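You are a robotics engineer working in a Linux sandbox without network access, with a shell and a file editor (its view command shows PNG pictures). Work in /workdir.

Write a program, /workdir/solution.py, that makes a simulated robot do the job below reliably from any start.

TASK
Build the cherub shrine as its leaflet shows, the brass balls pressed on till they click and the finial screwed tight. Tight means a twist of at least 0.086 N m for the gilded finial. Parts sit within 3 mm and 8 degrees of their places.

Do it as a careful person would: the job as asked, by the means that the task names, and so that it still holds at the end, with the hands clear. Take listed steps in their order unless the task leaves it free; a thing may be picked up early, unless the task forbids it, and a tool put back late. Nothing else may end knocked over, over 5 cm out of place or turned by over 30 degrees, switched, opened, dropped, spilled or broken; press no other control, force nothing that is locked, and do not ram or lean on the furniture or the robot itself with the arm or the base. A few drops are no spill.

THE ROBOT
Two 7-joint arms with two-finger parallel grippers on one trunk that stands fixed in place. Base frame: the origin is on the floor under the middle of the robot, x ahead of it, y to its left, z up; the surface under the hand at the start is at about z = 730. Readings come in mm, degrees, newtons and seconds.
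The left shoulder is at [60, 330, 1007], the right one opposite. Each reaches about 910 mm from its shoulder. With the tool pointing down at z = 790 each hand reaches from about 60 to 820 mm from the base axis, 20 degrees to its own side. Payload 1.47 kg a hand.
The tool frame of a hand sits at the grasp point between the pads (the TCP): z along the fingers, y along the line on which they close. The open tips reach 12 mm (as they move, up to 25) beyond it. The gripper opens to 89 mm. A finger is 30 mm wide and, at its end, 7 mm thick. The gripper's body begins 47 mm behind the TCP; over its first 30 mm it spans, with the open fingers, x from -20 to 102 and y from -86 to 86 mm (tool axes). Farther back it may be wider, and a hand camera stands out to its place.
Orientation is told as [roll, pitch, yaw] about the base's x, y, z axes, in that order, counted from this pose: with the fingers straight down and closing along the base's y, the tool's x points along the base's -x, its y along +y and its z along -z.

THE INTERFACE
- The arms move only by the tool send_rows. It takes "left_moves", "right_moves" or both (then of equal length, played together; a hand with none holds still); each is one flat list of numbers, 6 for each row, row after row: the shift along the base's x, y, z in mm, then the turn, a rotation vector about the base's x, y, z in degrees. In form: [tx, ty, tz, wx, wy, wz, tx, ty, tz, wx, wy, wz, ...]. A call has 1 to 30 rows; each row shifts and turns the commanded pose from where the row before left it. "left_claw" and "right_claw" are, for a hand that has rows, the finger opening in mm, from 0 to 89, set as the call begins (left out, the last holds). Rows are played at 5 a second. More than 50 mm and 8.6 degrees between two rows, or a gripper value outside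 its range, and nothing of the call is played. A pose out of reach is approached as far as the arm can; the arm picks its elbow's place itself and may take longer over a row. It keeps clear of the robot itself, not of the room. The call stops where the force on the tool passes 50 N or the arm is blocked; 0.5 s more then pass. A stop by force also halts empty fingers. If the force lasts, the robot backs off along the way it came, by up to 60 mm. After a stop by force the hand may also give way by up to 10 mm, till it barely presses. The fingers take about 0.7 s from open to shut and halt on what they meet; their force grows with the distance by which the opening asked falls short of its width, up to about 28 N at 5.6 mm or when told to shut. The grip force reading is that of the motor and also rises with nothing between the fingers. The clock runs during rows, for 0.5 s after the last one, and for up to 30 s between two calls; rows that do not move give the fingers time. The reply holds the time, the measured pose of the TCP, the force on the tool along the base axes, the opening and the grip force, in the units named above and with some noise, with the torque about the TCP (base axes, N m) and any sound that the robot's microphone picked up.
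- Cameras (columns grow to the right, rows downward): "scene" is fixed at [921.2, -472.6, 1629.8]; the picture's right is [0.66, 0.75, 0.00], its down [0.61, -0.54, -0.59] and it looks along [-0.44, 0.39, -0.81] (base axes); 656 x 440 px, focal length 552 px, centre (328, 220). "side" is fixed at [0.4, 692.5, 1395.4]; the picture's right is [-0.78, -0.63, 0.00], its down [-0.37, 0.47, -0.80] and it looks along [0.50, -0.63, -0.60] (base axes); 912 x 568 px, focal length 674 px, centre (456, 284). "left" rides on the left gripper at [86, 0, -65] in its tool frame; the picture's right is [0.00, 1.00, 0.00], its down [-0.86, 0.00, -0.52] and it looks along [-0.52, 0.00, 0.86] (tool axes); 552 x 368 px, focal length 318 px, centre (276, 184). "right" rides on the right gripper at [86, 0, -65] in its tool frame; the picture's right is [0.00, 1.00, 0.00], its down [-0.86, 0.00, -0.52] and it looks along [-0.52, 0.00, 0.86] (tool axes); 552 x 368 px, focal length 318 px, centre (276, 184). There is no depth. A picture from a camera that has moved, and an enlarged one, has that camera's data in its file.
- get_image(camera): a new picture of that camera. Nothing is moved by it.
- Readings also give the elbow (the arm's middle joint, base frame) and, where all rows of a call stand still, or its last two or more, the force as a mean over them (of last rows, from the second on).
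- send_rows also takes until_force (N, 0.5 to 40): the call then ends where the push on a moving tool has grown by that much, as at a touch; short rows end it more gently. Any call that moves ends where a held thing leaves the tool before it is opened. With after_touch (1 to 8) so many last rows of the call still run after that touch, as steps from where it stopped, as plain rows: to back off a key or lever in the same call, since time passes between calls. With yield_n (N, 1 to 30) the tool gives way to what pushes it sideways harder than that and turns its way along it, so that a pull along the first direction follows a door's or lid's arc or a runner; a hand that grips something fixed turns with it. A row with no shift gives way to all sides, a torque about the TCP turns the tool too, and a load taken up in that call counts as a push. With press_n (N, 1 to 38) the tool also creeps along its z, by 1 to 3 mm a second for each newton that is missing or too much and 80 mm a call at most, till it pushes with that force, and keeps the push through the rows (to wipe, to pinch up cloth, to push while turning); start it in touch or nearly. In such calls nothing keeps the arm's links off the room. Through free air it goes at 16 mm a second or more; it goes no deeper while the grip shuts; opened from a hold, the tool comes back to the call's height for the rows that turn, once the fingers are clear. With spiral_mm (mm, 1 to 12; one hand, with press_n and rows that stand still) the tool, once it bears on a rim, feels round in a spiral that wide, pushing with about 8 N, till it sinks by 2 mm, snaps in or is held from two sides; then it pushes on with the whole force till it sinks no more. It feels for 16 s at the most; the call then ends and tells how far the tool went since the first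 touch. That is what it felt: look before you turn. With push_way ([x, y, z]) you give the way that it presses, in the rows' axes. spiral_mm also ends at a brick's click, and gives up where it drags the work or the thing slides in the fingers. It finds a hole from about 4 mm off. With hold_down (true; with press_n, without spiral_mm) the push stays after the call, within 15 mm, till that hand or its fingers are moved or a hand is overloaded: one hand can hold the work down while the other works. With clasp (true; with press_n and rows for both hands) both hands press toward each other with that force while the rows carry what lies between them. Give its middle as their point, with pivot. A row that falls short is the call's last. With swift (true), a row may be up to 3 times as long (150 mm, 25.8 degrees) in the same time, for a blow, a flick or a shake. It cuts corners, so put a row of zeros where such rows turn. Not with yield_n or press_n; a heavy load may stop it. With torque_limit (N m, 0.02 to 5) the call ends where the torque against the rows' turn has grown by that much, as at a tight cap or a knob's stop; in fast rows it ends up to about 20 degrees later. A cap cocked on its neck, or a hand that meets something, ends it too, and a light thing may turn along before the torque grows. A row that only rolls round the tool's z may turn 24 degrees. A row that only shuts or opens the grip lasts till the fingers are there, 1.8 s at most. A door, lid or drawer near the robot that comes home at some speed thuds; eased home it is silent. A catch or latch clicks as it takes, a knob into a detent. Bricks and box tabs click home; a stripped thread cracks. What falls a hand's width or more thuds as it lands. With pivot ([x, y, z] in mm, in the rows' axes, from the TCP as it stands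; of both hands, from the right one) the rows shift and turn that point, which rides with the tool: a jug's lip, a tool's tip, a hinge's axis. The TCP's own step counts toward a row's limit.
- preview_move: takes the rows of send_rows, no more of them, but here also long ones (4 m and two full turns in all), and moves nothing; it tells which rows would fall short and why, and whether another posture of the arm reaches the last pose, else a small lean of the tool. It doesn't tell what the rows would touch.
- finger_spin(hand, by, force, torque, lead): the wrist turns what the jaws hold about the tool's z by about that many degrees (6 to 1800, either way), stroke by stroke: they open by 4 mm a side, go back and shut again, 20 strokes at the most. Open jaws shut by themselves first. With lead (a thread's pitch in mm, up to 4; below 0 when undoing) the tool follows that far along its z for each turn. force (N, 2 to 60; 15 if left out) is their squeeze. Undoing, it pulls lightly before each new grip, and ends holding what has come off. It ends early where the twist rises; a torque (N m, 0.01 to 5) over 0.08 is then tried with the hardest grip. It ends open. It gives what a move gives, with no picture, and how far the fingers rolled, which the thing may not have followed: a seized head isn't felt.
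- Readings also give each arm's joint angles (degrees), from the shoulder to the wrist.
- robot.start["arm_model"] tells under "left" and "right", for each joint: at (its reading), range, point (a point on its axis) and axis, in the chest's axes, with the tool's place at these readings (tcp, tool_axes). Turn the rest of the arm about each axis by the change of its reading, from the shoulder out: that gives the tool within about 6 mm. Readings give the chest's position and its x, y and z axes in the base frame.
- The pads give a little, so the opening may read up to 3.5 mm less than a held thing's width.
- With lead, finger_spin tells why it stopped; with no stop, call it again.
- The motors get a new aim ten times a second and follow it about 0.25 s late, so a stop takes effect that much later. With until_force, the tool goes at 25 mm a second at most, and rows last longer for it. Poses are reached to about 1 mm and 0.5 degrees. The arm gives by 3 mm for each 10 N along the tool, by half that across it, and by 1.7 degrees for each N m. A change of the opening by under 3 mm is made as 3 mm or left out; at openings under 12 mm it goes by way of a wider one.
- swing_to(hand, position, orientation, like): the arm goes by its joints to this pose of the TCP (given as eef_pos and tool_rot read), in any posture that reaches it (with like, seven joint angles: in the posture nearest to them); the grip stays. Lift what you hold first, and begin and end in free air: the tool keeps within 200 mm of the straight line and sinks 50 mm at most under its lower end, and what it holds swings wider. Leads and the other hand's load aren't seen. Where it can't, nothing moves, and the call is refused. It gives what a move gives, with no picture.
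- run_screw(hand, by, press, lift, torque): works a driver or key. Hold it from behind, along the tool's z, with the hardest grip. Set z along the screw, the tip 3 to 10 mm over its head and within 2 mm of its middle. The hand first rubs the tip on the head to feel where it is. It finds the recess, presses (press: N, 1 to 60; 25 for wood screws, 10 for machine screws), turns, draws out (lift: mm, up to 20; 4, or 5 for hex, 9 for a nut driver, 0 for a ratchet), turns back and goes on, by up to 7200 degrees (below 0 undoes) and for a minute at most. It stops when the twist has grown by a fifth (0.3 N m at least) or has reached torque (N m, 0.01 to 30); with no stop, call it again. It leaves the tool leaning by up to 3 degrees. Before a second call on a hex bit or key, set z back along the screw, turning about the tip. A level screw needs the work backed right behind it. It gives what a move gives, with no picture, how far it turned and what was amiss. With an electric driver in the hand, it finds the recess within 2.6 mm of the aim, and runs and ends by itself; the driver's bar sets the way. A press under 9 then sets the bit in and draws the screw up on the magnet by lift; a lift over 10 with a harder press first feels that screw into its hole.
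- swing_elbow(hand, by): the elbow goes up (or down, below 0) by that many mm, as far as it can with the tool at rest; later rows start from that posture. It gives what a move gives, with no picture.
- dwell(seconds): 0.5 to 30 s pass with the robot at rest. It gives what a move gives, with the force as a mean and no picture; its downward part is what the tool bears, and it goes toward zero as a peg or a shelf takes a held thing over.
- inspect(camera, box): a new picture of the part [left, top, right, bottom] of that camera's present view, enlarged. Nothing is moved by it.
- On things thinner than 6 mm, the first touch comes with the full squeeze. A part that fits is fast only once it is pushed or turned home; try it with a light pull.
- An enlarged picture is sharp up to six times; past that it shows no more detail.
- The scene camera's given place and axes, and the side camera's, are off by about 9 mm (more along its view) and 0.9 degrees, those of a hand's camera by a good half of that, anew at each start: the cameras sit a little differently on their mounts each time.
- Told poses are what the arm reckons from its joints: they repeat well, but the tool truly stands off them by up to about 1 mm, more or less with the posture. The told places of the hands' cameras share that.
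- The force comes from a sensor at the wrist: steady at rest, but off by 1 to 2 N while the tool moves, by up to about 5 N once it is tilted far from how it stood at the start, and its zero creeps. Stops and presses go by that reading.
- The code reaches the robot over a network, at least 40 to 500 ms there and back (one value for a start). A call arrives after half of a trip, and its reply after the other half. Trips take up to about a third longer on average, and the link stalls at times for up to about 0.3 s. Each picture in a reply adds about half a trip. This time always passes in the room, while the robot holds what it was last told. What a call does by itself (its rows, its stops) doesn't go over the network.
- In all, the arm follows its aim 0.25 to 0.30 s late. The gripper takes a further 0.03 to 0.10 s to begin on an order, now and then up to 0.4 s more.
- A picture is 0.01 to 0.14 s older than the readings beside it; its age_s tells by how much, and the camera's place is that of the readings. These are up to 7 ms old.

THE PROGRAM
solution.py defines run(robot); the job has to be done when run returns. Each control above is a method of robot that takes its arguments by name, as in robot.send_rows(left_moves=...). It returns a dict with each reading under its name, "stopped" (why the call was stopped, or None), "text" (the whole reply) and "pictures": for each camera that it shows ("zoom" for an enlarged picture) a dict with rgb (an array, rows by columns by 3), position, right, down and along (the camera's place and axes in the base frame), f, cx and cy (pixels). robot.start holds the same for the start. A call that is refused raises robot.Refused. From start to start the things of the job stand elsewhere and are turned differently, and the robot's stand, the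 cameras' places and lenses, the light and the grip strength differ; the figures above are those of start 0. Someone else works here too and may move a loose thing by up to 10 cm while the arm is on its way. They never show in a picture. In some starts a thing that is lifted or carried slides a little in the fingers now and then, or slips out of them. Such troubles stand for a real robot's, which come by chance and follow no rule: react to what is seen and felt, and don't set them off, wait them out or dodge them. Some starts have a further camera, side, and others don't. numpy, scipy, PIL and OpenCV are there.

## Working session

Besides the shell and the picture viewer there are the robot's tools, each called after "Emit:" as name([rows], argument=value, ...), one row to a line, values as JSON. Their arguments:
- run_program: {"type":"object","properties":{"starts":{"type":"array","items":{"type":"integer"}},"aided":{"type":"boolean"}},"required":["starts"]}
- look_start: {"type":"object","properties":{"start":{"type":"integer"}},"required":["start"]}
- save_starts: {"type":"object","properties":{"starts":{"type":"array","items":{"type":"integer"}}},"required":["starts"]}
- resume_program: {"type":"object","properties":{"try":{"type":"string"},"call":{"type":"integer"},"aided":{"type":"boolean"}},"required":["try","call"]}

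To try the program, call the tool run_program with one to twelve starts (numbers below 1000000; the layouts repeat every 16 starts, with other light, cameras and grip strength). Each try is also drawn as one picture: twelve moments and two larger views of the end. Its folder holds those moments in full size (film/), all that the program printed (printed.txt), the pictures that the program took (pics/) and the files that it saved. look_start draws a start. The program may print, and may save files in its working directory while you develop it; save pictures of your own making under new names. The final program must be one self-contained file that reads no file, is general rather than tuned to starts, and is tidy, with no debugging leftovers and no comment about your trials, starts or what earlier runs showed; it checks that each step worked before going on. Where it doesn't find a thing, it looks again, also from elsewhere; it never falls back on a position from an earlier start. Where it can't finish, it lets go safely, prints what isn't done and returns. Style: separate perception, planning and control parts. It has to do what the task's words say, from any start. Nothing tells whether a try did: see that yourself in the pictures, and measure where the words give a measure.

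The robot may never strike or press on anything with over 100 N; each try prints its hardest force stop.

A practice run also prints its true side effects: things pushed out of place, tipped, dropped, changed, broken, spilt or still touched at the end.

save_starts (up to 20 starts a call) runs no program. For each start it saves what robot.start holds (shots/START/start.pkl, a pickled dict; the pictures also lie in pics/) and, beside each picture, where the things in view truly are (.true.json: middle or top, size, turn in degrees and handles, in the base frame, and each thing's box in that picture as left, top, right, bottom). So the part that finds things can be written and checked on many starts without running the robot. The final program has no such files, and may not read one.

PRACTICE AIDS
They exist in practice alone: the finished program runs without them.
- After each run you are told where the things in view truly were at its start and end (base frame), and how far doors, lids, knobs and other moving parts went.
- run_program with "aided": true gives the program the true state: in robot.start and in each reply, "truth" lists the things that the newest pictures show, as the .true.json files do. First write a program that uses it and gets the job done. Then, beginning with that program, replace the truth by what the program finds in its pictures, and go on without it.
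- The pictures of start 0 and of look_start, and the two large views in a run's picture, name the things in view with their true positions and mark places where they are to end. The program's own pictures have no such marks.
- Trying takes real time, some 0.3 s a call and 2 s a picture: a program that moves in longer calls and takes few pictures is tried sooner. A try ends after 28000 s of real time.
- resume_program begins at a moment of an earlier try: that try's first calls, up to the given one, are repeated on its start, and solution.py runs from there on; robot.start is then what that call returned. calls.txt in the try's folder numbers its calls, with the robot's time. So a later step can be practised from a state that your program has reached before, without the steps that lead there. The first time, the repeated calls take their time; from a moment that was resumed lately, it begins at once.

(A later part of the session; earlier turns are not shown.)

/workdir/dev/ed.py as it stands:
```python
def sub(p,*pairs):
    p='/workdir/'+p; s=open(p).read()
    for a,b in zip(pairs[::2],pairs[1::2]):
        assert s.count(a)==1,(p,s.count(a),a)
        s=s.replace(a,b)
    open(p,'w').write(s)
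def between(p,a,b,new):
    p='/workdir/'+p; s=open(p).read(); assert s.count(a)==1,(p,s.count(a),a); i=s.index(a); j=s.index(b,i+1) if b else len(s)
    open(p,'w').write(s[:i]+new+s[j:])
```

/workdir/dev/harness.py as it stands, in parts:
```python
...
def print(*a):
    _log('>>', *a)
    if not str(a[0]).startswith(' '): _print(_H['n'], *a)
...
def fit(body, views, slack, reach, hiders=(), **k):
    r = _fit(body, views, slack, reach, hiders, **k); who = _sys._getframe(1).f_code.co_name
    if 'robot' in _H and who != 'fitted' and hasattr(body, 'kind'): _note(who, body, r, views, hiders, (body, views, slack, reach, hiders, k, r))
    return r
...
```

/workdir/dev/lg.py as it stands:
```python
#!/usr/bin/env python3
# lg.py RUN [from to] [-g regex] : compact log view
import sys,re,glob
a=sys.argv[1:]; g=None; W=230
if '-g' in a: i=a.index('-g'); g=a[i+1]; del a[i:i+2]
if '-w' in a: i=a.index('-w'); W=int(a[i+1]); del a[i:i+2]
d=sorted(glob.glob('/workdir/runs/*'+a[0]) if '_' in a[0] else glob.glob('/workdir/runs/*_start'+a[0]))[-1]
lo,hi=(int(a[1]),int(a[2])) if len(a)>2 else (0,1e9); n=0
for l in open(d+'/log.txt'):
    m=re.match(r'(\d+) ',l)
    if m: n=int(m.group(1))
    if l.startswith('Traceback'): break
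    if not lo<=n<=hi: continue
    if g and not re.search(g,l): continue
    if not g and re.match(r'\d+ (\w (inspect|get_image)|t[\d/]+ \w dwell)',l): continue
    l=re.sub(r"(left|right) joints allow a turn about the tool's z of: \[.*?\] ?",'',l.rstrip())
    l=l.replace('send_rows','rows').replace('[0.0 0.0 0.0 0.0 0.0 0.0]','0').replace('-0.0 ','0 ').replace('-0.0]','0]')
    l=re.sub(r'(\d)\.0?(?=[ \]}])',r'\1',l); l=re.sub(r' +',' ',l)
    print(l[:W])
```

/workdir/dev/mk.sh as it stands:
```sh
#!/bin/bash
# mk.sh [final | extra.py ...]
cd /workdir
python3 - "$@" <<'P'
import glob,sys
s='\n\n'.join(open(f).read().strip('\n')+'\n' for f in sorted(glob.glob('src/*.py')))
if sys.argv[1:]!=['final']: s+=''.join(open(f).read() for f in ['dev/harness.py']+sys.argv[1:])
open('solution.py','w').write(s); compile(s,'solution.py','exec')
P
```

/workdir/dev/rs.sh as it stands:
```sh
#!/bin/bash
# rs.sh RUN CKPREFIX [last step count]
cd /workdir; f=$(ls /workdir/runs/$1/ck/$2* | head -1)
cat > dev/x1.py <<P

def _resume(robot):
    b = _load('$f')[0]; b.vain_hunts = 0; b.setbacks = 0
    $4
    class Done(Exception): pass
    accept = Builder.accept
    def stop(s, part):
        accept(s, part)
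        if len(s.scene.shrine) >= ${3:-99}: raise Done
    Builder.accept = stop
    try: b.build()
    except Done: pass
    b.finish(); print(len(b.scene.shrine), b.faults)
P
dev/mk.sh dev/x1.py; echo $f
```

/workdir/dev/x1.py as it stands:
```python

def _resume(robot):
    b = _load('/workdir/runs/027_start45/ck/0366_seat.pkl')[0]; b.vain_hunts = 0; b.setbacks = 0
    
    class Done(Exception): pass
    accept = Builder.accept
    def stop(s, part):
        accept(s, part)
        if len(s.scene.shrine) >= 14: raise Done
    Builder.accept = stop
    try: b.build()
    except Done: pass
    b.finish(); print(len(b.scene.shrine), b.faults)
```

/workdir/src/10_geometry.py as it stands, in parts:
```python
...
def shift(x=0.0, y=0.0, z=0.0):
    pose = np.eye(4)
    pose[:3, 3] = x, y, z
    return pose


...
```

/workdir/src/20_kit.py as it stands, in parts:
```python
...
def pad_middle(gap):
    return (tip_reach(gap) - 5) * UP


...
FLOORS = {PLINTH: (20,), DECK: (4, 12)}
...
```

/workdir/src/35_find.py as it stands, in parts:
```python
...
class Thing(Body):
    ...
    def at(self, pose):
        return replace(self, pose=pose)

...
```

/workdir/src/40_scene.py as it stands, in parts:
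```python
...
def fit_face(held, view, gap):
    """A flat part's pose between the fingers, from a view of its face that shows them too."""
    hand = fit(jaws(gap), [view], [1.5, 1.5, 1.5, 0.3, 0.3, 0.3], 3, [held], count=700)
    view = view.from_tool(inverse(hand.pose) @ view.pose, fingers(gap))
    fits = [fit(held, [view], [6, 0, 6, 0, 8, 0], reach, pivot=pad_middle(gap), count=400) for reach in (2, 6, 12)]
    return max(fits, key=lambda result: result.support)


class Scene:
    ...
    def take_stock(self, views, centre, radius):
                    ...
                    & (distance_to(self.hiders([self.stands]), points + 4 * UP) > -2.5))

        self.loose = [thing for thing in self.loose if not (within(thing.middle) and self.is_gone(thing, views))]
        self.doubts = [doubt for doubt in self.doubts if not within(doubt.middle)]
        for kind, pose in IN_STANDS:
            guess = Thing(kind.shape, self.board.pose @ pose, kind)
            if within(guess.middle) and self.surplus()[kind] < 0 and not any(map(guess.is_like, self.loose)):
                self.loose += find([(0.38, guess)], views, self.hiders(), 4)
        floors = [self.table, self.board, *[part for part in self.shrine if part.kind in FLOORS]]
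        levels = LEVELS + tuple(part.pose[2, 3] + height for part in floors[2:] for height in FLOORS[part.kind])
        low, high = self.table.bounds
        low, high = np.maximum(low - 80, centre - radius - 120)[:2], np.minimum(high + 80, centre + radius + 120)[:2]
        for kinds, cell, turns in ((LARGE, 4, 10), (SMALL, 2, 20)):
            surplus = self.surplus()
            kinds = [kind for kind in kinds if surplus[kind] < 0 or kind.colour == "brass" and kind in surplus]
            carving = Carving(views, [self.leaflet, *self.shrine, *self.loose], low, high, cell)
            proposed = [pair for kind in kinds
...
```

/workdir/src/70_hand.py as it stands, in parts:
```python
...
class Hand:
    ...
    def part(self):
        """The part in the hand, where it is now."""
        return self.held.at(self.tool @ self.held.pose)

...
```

```bash
cd /workdir; python3 dev/lg.py 033_start45 6 82 -w 170 | grep -E ">>|FIT|until" | cut -c1-170
```

```text
 FIT 0007_001_fit_face_wing sup 0.17 ext 204 moved [ 1.54 -0 -4.02 0 -4.01 0 ]
 FIT 0007_002_fit_face_wing sup 0.52 ext 271 moved [-0.23 0 10 -0 -6.16 -0 ]
 FIT 0007_003_fit_face_wing sup 0.07 ext 249 moved [-13.37 -0 17.58 0 15.29 0 ]
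 FIT 0011_004_follow_host_plinth sup 0.82 ext 1512 moved [-0.75 -0.73 0 0 -0 0.01]
 FIT 0011_005_follow_host_plinth sup 0.82 ext 1512 moved [-0.83 -0.82 0 0 -0 0.01]
 FIT 0012_006_fit_held_wing sup 0.68 ext 104 moved [ 0 -0.14 -0 0.87 -0 0.07]
 FIT 0012_007_fit_held_wing sup 0.68 ext 103 moved [ 0 -0.14 -0 0.85 -0 0.09]
 FIT 0012_008_fit_held_wing sup 0.68 ext 104 moved [ 0 -0.14 -0 0.86 -0 0.08]
 FIT 0012_009_fit_held_wing sup 0.71 ext 103 moved [-0 0 -0 0.16 -0 -0.13]
 FIT 0013_010_follow_host_case sup 0.62 ext 496 moved [ 0.81 0.04 -0 0 0 -0.06]
 FIT 0013_011_follow_host_case sup 0.60 ext 490 moved [ 1.32 0.05 -0 0 0 -0.03]
 FIT 0016_012_fit_held_wing sup 0.90 ext 69 moved [-0 0.1 -0 0.04 0 -0.01]
 FIT 0016_013_follow_host_case sup 0.65 ext 621 moved [-0.27 -0.25 -0 0 0 0.03]
19 t632/36 l rows {until_force: 3 moves: 15x[0 0 -18.6 0 0 0]} -> [604.9 63.5 952.5] [0.9 6 -178.3] F[0.1 -0.2 0.7] g6 T[0.05 0.09 -0.02] stopped in row 7 (left hand): TO
>> peck wing rim [ -0.44 -0.47 -14.13 -0.01 -0.16 0.03]
29 t644/52 l rows {until_force: 3 moves: 15x[0 0 -18.8 0 0 0]} -> [604.8 62.9 952.7] [1 6 -178.2] F[0.5 0 0.4] g6 T[0 0.11 -0.03] stopped in row 7 (left hand): TOUCH
>> peck wing rim [ -0.34 0.13 -14.33 0.09 -0.16 -0.06]
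33 t649/61 l rows {until_force: 3 moves: 15x[0 0 -18.9 0 0 0]} -> [603.9 63.6 952.8] [1 6 -178.2] F[0.2 -0.1 0.7] g6 T[0.02 0.09 -0.01] stopped in row 6 (left hand): TOUC
>> peck wing rim [ 0.56 -0.57 -14.43 0.09 -0.16 -0.06]
39 t656/74 l rows {until_force: 3 moves: 15x[0 0 -18.3 0 0 0]} -> [604.1 62.4 952.6] [0.7 6.4 -178.8] F[0.2 -0.1 0.3] g6 T[0 -0.03 -0.01] stopped in row 6 (left hand): TO
>> peck wing rim [ 0.36 0.63 -14.23 -0.21 0.23 0.51]
49 t668/88 l rows {until_force: 3 moves: 15x[0 0 -18.3 0 0 0]} -> [605.3 63.8 952.5] [1 5.9 -178.2] F[0 -0.2 0.4] g6 T[0.03 0.07 -0.01] stopped in row 7 (left hand): TOUC
>> peck wing rim [ -0.84 -0.77 -14.13 0.1 -0.26 -0.06]
>> Step 12: the wing doesn't go into its seat.
 FIT 0056_014_fit_face_wing sup 0.54 ext 266 moved [-0.35 0 2.71 -0 -3.43 -0 ]
 FIT 0056_015_fit_face_wing sup 0.54 ext 266 moved [-0.36 0 2.71 -0 -3.42 -0 ]
 FIT 0056_016_fit_face_wing sup 0.54 ext 266 moved [-0.36 0 2.71 -0 -3.42 -0 ]
 FIT 0060_017_follow_host_plinth sup 0.84 ext 1512 moved [-0.04 -0.21 0 0 0 0.03]
 FIT 0060_018_follow_host_plinth sup 0.83 ext 1512 moved [-0.04 -0.23 0 0 0 0.03]
 FIT 0061_019_fit_held_wing sup 0.60 ext 107 moved [-0 -0.21 0 -0.15 -0 -0.14]
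 FIT 0061_020_fit_held_wing sup 0.60 ext 107 moved [-0 -0.21 0 -0.14 -0 -0.13]
 FIT 0061_021_fit_held_wing sup 0.60 ext 107 moved [-0 -0.21 0 -0.14 -0 -0.14]
 FIT 0061_022_fit_held_wing sup 0.60 ext 107 moved [ 0 -0 0 -0.03 -0 0.02]
 FIT 0062_023_follow_host_case sup 0.63 ext 461 moved [ 0.3 0.17 0 -0 0 -0.14]
 FIT 0062_024_follow_host_case sup 0.62 ext 463 moved [ 0.5 0.16 -0 -0 0 -0.12]
 FIT 0065_025_fit_held_wing sup 0.82 ext 60 moved [-0 0.09 0 -0.1 0 -0.03]
 FIT 0065_026_follow_host_case sup 0.65 ext 561 moved [-0.03 0.24 0 0 0 0.02]
70 t702/123 l rows {until_force: 3 moves: 15x[0 0 -18.6 0 0 0]} -> [603.5 62.8 939.7] [0.7 9.4 -178.3] F[0.5 0 1.4] g6.0
>> peck wing IN [-0.34 0.1 0.41 0.06 -0.19 -0.17]
 FIT 0073_027_glance_at_wing sup 0.78 ext 112 moved [ 0.93 -0.58 0 -0 -0 -0.2 ]
 FIT 0078_028_pick_wing sup 0.70 ext 269 moved [-1.9 0.23 0.19 -0.11 1.24 -0.31]
 FIT 0078_029_pick_wing sup 0.73 ext 201 moved [-0.03 -0.56 0.01 0 -0 0.93]
80 t720/138 r rows {until_force: 6 moves: 13x[-0.5 2.4 -49.4 0 -0.2 -0.1]} -> [608.9 -107 791.6] [-0.1 2.5 -89.7] F[0 0.4 0.1] g17.1
```

```bash
cd /workdir/dev; cat > /tmp/x.py <<'P'
from ed import *
sub('src/40_scene.py','''    fits = [fit(held, [view], [6, 0, 6, 0, 8, 0], reach, pivot=pad_middle(gap), count=400) for reach in (2, 6, 12)]
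''','''    fits = [fit(held.at(shift(z=slide) @ held.pose), [view], [6, 0, 6, 0, 8, 0], reach, pivot=pad_middle(gap))
            for slide, reach in ((0, 2), (0, 6), (0, 12), (8, 5), (16, 5))]
''','''*[part for part in self.shrine if part.kind in FLOORS]]''','''*[part for part in (*self.shrine, *self.loose) if part.kind in FLOORS]]''')
P
python3 - < /tmp/x.py; cd ..; python3 dev/lg.py 027_start47 56 82 -w 200 | grep -v FIT | cut -c1-420
```

```text
56 t44/45 l swing_to -> [433.7 -338.4 1044.3] [-0.2 31 89.8] F[0 0.1 -0.3] g14.8
62 t49/48 l swing_to -> [453.9 -134.3 1041.9] [0.2 31.1 60] F[-0.1 0.2 -0.3] g14.8
CK 67 stock
STOCK 18.3s {} plinth [487, -59, 777] up1 s0.79; cherub panel [668, -348, 808] up1 s0.73; medallion [591, -338, 764] up1 s0.70; wing [591, -220, 775] up1 s0.65; wing [661, -220, 775] up1 s0.70; deck [
CK 67 do leg
MOVE left leg [435, 237, 757] up1 s0.63 -> [ 557 -109 777] cost 0 w 21 lean 0 0.0
68 t72/115 l swing_to -> [435.7 237.2 842.1] [-0.1 0.2 149.8] F[-0.4 0.2 -0.2] g14.8
70 t74/116 l rows {moves: 2x0 claw: 32} -> [435.6 236.8 841.9] [-0.1 0.2 150.2] F[-0.1 0 -0.1] g32.0
72 t76/118 l rows {moves: 2x[-0.5 -0.6 -19.8 0 0.2 -0.2]} -> [434.6 236.4 822] [0.3 0 149.7] F[-0.1 0.2 0] g32.0
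73 t79/120 l rows {until_force: 6 moves: 14x[0.5 -0.2 -49.9 0.3 -0.2 0.3]} -> [435.6 236.2 772.1] [-0.3 -0.3 150.2] F[0 0.2 0] g32.0
74 t80/122 l rows {moves: 2x0 claw: 0} -> [435.6 236.3 772.3] [-0.3 -0.3 150.2] F[0.1 0.2 0.4] g20.8
75 t83/125 l rows {moves: 7x[0 0 44 0 0 0]} -> [435 236.7 817.1] [-0.3 -0.2 150.2] F[-0.1 -0.2 0.1] g20.8 heard: thud
CK 75 seat leg
76 t84/128 l swing_to -> [521.7 123.1 847.8] [0 -0.1 97.5] F[-1.7 -2.6 0.6] g0 T[0.22 -0.17 0.01] stopped (left hand): the held thing left the tool
>> Step 1: the leg slipped out of the fingers.
CK 76 recover
77 t86/130 l swing_to -> [501.3 158.5 983.9] [0 31.3 120] F[0.1 0.4 -0.1] g0.0
80 t89/132 l swing_to -> [570.6 226.4 957.6] [30.9 19.5 163.7] F[0.2 -0.1 0.1] g0.0
```

```bash
cd /workdir; cat > solution.py <<'P'
import numpy as np, cv2
def run(robot):
    p = robot.get_image(camera='scene')['pictures']['scene']
    d = np.array([330, 296, 745]) - p['position']
    u, v = p['cx'] + p['f'] * d @ p['right'] / (d @ p['along']), p['cy'] + p['f'] * d @ p['down'] / (d @ p['along'])
    ims = []
    for i in range(6):
        ims.append(robot.inspect(camera='scene', box=[u - 80, v - 55, u + 80, v + 55])['pictures']['zoom']['rgb'])
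        r = robot.dwell(seconds=2); print(r['time_s'], r.get('heard'))
    cv2.imwrite('o.png', cv2.resize(np.vstack([np.hstack(ims[:3]), np.hstack(ims[3:])]), None, fx=.6, fy=.6)[..., ::-1])
P
```

```text
(no output)
```

Emit:
resume_program(try="027_start47", call=68)

```text
start 47: the program ran to its end; ended at 89 s after 13 calls; force stops 0; side effects: none; picture: runs/034_start47/film.png
truly, at the start (base frame, mm): black plinth middle [487.0, -61.0, 777.0], turned 180.0 degrees; turned leg middle [334.0, 126.0, 740.0], turned 90.0 degrees; turned leg middle [344.0, 76.0, 740.0], turned 88.0 degrees; turned leg middle [435.0, 236.0, 757.0], turned 141.0 degrees; turned leg middle [551.0, 363.0, 740.0], turned -2.0 degrees; black deck middle [530.0, 175.0, 757.0], turned -90.0 degrees; gilded timer case middle [684.0, 276.0, 816.0], turned -22.0 degrees; cherub panel middle [667.0, -350.0, 807.0], turned -90.0 degrees; resin wing middle [660.0, -222.0, 775.0], turned -90.0 degrees; candle cup middle [652.0, -435.0, 742.0], turned -84.0 degrees; little candle middle [507.0, -449.0, 737.0], turned 0.0 degrees; resin wing middle [590.0, -222.0, 775.0], turned -90.0 degrees; candle cup middle [405.0, -262.0, 753.0], turned 88.0 degrees; little candle middle [463.0, -380.0, 766.0], turned -149.0 degrees; halo cog middle [640.0, 110.0, 748.0], turned -90.0 degrees; oval medallion middle [590.0, -340.0, 764.0], turned -90.0 degrees
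truly, at the end (base frame, mm): black plinth middle [487.0, -61.0, 777.0], turned 180.0 degrees; turned leg middle [334.0, 126.0, 740.0], turned 90.0 degrees; turned leg middle [344.0, 76.0, 740.0], turned 88.0 degrees; turned leg middle [435.0, 236.0, 757.0], turned 141.0 degrees; turned leg middle [551.0, 363.0, 740.0], turned -2.0 degrees; black deck middle [530.0, 175.0, 757.0], turned -90.0 degrees; gilded timer case middle [684.0, 276.0, 816.0], turned -22.0 degrees; cherub panel middle [667.0, -350.0, 807.0], turned -90.0 degrees; resin wing middle [660.0, -222.0, 775.0], turned -90.0 degrees; candle cup middle [652.0, -435.0, 742.0], turned -84.0 degrees; little candle middle [507.0, -449.0, 737.0], turned 0.0 degrees; resin wing middle [590.0, -222.0, 775.0], turned -90.0 degrees; candle cup middle [405.0, -262.0, 753.0], turned 88.0 degrees; little candle middle [463.0, -380.0, 766.0], turned -149.0 degrees; halo cog middle [640.0, 110.0, 748.0], turned -90.0 degrees; oval medallion middle [590.0, -340.0, 764.0], turned -90.0 degrees
75.3 None
78.1 None
80.8 None
83.6 None
86.3 None
89.1 None
```

View /workdir/runs/034_start47/o.png

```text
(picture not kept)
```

```bash
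cd /workdir; cat > solution.py <<'P'
import numpy as np, cv2
def run(robot):
    p = robot.get_image(camera='scene')['pictures']['scene']
    d = np.array([350, 296, 745]) - p['position']
    u, v = p['cx'] + p['f'] * d @ p['right'] / (d @ p['along']), p['cy'] + p['f'] * d @ p['down'] / (d @ p['along'])
    ims = []
    for dz, n, claw in ((0, 2, 32), (-10, 2, 32), (-3.6, 7, 32), (-3.6, 7, 32), (0, 2, 0), (6.3, 7, 0)):
        r = robot.send_rows(left_moves=[0, 0, dz, 0, 0, 0] * n, left_claw=claw); print(r['time_s'], r.get('heard'), r['left_force'])
        ims.append(robot.inspect(camera='scene', box=[u - 60, v - 40, u + 60, v + 40])['pictures']['zoom']['rgb'])
    print(robot.dwell(seconds=4).get('heard'))
    cv2.imwrite('o.png', cv2.resize(np.vstack([np.hstack(ims[:3]), np.hstack(ims[3:])]), None, fx=.6, fy=.6)[..., ::-1])
P
```

```text
(no output)
```

Emit:
resume_program(try="027_start47", call=68)

```text
start 47: the program ran to its end; ended at 88 s after 14 calls; force stops 0; side effects: shrine finial on the floor; shrine leg2 is still touched; picture: runs/035_start47/film.png
truly, at the start (base frame, mm): black plinth middle [487.0, -61.0, 777.0], turned 180.0 degrees; turned leg middle [334.0, 126.0, 740.0], turned 90.0 degrees; turned leg middle [344.0, 76.0, 740.0], turned 88.0 degrees; turned leg middle [435.0, 236.0, 757.0], turned 141.0 degrees; turned leg middle [551.0, 363.0, 740.0], turned -2.0 degrees; black deck middle [530.0, 175.0, 757.0], turned -90.0 degrees; gilded timer case middle [684.0, 276.0, 816.0], turned -22.0 degrees; cherub panel middle [667.0, -350.0, 807.0], turned -90.0 degrees; resin wing middle [660.0, -222.0, 775.0], turned -90.0 degrees; candle cup middle [652.0, -435.0, 742.0], turned -84.0 degrees; little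 candle middle [507.0, -449.0, 737.0], turned 0.0 degrees; resin wing middle [590.0, -222.0, 775.0], turned -90.0 degrees; candle cup middle [405.0, -262.0, 753.0], turned 88.0 degrees; little candle middle [463.0, -380.0, 766.0], turned -149.0 degrees; halo cog middle [640.0, 110.0, 748.0], turned -90.0 degrees; oval medallion middle [590.0, -340.0, 764.0], turned -90.0 degrees
truly, at the end (base frame, mm): black plinth middle [487.0, -61.0, 777.0], turned 180.0 degrees; turned leg middle [334.0, 126.0, 740.0], turned 90.0 degrees; turned leg middle [344.0, 76.0, 740.0], turned 88.0 degrees; turned leg middle [435.0, 237.0, 801.0], turned 141.0 degrees; turned leg middle [551.0, 363.0, 740.0], turned -2.0 degrees; black deck middle [530.0, 175.0, 757.0], turned -90.0 degrees; gilded timer case middle [684.0, 276.0, 816.0], turned -22.0 degrees; cherub panel middle [667.0, -350.0, 807.0], turned -90.0 degrees; resin wing middle [660.0, -222.0, 775.0], turned -90.0 degrees; candle cup middle [652.0, -435.0, 742.0], turned -84.0 degrees; little candle middle [507.0, -449.0, 737.0], turned 0.0 degrees; resin wing middle [590.0, -222.0, 775.0], turned -90.0 degrees; candle cup middle [405.0, -262.0, 753.0], turned 88.0 degrees; little candle middle [463.0, -380.0, 766.0], turned -149.0 degrees; halo cog middle [640.0, 110.0, 748.0], turned -90.0 degrees; oval medallion middle [590.0, -340.0, 764.0], turned -90.0 degrees
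73.8 None [-0.1, 0.0, -0.2]
75.0 None [-0.4, 0.3, -0.3]
77.2 None [0.0, 0.0, 0.1]
79.4 None [-0.1, 0.1, 0.0]
80.8 None [0.1, 0.3, 0.1]
83.0 thud, thud, thud [-0.2, 0.0, -0.4]
None
```

View /workdir/runs/035_start47/o.png

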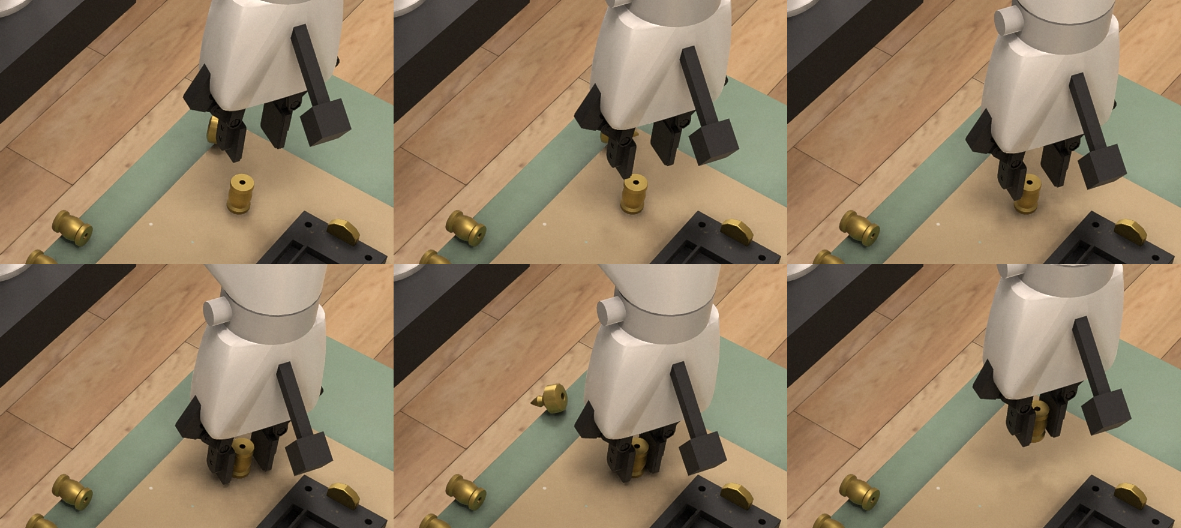

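```bash
cd /workdir; grep -E "^CK" runs/027_start41/log.txt | awk '$2>150 && $2<185'; dev/rs.sh 027_start41 $(ls runs/027_start41/ck | grep _do | awk -F_ '$1<173' | tail -1 | cut -c1-7) 5
```

```text
CK 155 stock
CK 164 stock
CK 164 do leg
CK 175 recover
CK 175 do leg
CK 177 recover
CK 180 recover
CK 180 do leg
CK 183 recover
CK 183 do leg
/workdir/runs/027_start41/ck/0164_do.pkl
```

Emit:
resume_program(try="027_start41", call=164)

```text
start 41: the program ran to its end; ended at 363 s after 62 calls; force stops 0; side effects: none; picture: runs/036_start41/film.png
truly, at the start (base frame, mm): black plinth middle [475.0, 100.0, 777.0], turned -90.0 degrees; turned leg middle [287.0, 330.0, 757.0], turned 112.0 degrees; turned leg middle [588.0, 251.0, 757.0], turned 100.0 degrees; turned leg middle [374.0, 138.0, 757.0], turned 167.0 degrees; turned leg middle [303.0, 282.0, 757.0], turned -13.0 degrees; black deck middle [430.0, 325.0, 757.0], turned -90.0 degrees; gilded timer case middle [592.0, 445.0, 816.0], turned 135.0 degrees; cherub panel middle [567.0, -200.0, 807.0], turned -90.0 degrees; resin wing middle [560.0, -72.0, 775.0], turned -90.0 degrees; candle cup middle [302.0, -75.0, 753.0], turned -76.0 degrees; little candle middle [586.0, -27.0, 766.0], turned -40.0 degrees; resin wing middle [490.0, -72.0, 775.0], turned -90.0 degrees; candle cup middle [331.0, -208.0, 753.0], turned -112.0 degrees; little candle middle [540.0, -291.0, 754.0], turned 121.0 degrees; halo cog middle [532.0, 322.0, 748.0], turned 119.0 degrees; oval medallion middle [490.0, -190.0, 764.0], turned -90.0 degrees
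truly, at the end (base frame, mm): black plinth middle [474.0, 100.0, 777.0], turned -90.0 degrees; turned leg middle [464.0, 30.0, 777.0], turned -92.0 degrees; turned leg middle [524.0, 30.0, 777.0], turned -62.0 degrees; turned leg middle [464.0, 170.0, 777.0], turned -163.0 degrees; turned leg middle [525.0, 170.0, 777.0], turned 1.0 degrees; black deck middle [430.0, 325.0, 757.0], turned -90.0 degrees; gilded timer case middle [592.0, 445.0, 816.0], turned 135.0 degrees; cherub panel middle [567.0, -200.0, 807.0], turned -90.0 degrees; resin wing middle [560.0, -72.0, 775.0], turned -90.0 degrees; candle cup middle [302.0, -75.0, 753.0], turned -76.0 degrees; little candle middle [586.0, -27.0, 766.0], turned -40.0 degrees; resin wing middle [490.0, -72.0, 775.0], turned -90.0 degrees; candle cup middle [331.0, -208.0, 753.0], turned -112.0 degrees; little candle middle [540.0, -291.0, 754.0], turned 121.0 degrees; halo cog middle [532.0, 322.0, 748.0], turned 119.0 degrees; oval medallion middle [490.0, -190.0, 764.0], turned -90.0 degrees
62 5 []
calls 62 robot s 363.1 real 115 cpu 10
```

```bash
cd /workdir; grep -A6 REFUSED runs/036_start41/log.txt | cut -c1-200 | head -20; dev/mk.sh; tar czf bak/src_037.tgz src; free -m
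```

```text
9 swing_to {'position': [383.1, -65.2, 832.5], 'orientation': [32.3, 0.8, -37.3]} REFUSED it found no way there; nothing moved
10 t281/226 r send_rows {until_force: 8 moves: 5x[19.7 -11.0 4.0 4.3 -2.1 -8.0]} -> [381.5 13.4 819.1] [3.2 -19.2 17.3] F[-0.5 -0.3 -0.1] g21.2  
11 t282/228 r swing_to  -> [381.3 13.5 819.0] [3.2 -19.1 17.4] F[-0.1 0.2 0.0] g21.2  
12 t284/229 r send_rows {until_force: 8 moves: 4x[14.2 -10.7 3.6 4.6 -1.2 -7.8]} -> [394.8 3.1 822.7] [7.5 -21.3 7.9] F[-0.2 -0.1 0.1] g21.2  
13 t285/231 r swing_to  -> [395.7 3.5 822.5] [7.4 -21.2 8.0] F[0.0 0.0 0.2] g20.9  
14 t287/233 r send_rows {until_force: 8 moves: 4x[9.5 -11.6 3.4 5.5 -0.2 -7.0]} -> [405.3 -8.9 826.3] [13.6 -21.5 -1.2] F[-0.6 -0.3 0.1] g20.9  
15 t288/234 r swing_to  -> [405.7 -8.1 825.9] [13.1 -21.8 -1.0] F[-0.4 0.1 -0.1] g20.9  
--
26 swing_to {'position': [407.3, -85.6, 817.4], 'orientation': [0.0, 54.7, -105.0]} REFUSED it found no way there; nothing moved
27 t304/253 r send_rows {until_force: 8 moves: 4x[1.3 3.1 -6.8 11.1 11.2 -11.3]} -> [384.5 -62.0 825.5] [32.8 16.6 -48.5] F[-0.7 -0.2 -0.1] g20.9  
28 t305/254 r swing_to  -> [385.0 -63.1 826.4] [32.9 16.5 -48.5] F[-0.5 0.3 -0.1] g20.9  
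29 t307/256 r send_rows {until_force: 8 moves: 4x[4.4 -1.2 -4.3 10.4 11.7 -11.4]} -> [389.3 -63.7 821.7] [28.7 31.7 -61.7] F[-0.3 -0.1 -0.1] g20.9  
30 t308/257 r swing_to  -> [389.0 -64.7 822.4] [28.6 31.6 -61.6] F[-0.5 -0.1 0.0] g20.9  
31 t309/258 r send_rows {until_force: 8 moves: 4x[8.3 -7.1 -2.7 10.3 11.6 -11.6]} -> [398.0 -71.1 819.5] [19.4 45.4 -79.2] F[-0.4 -0.3 -0.2] g20.9  
32 t310/260 r swing_to  -> [397.0 -71.6 819.8] [18.8 45.2 -79.6] F[-0.4 -0.2 -0.2] g20.9  
               total        used        free      shared  buff/cache   available
Mem:            3984         404        3490          13         338        3580
Swap:              0           0           0
```

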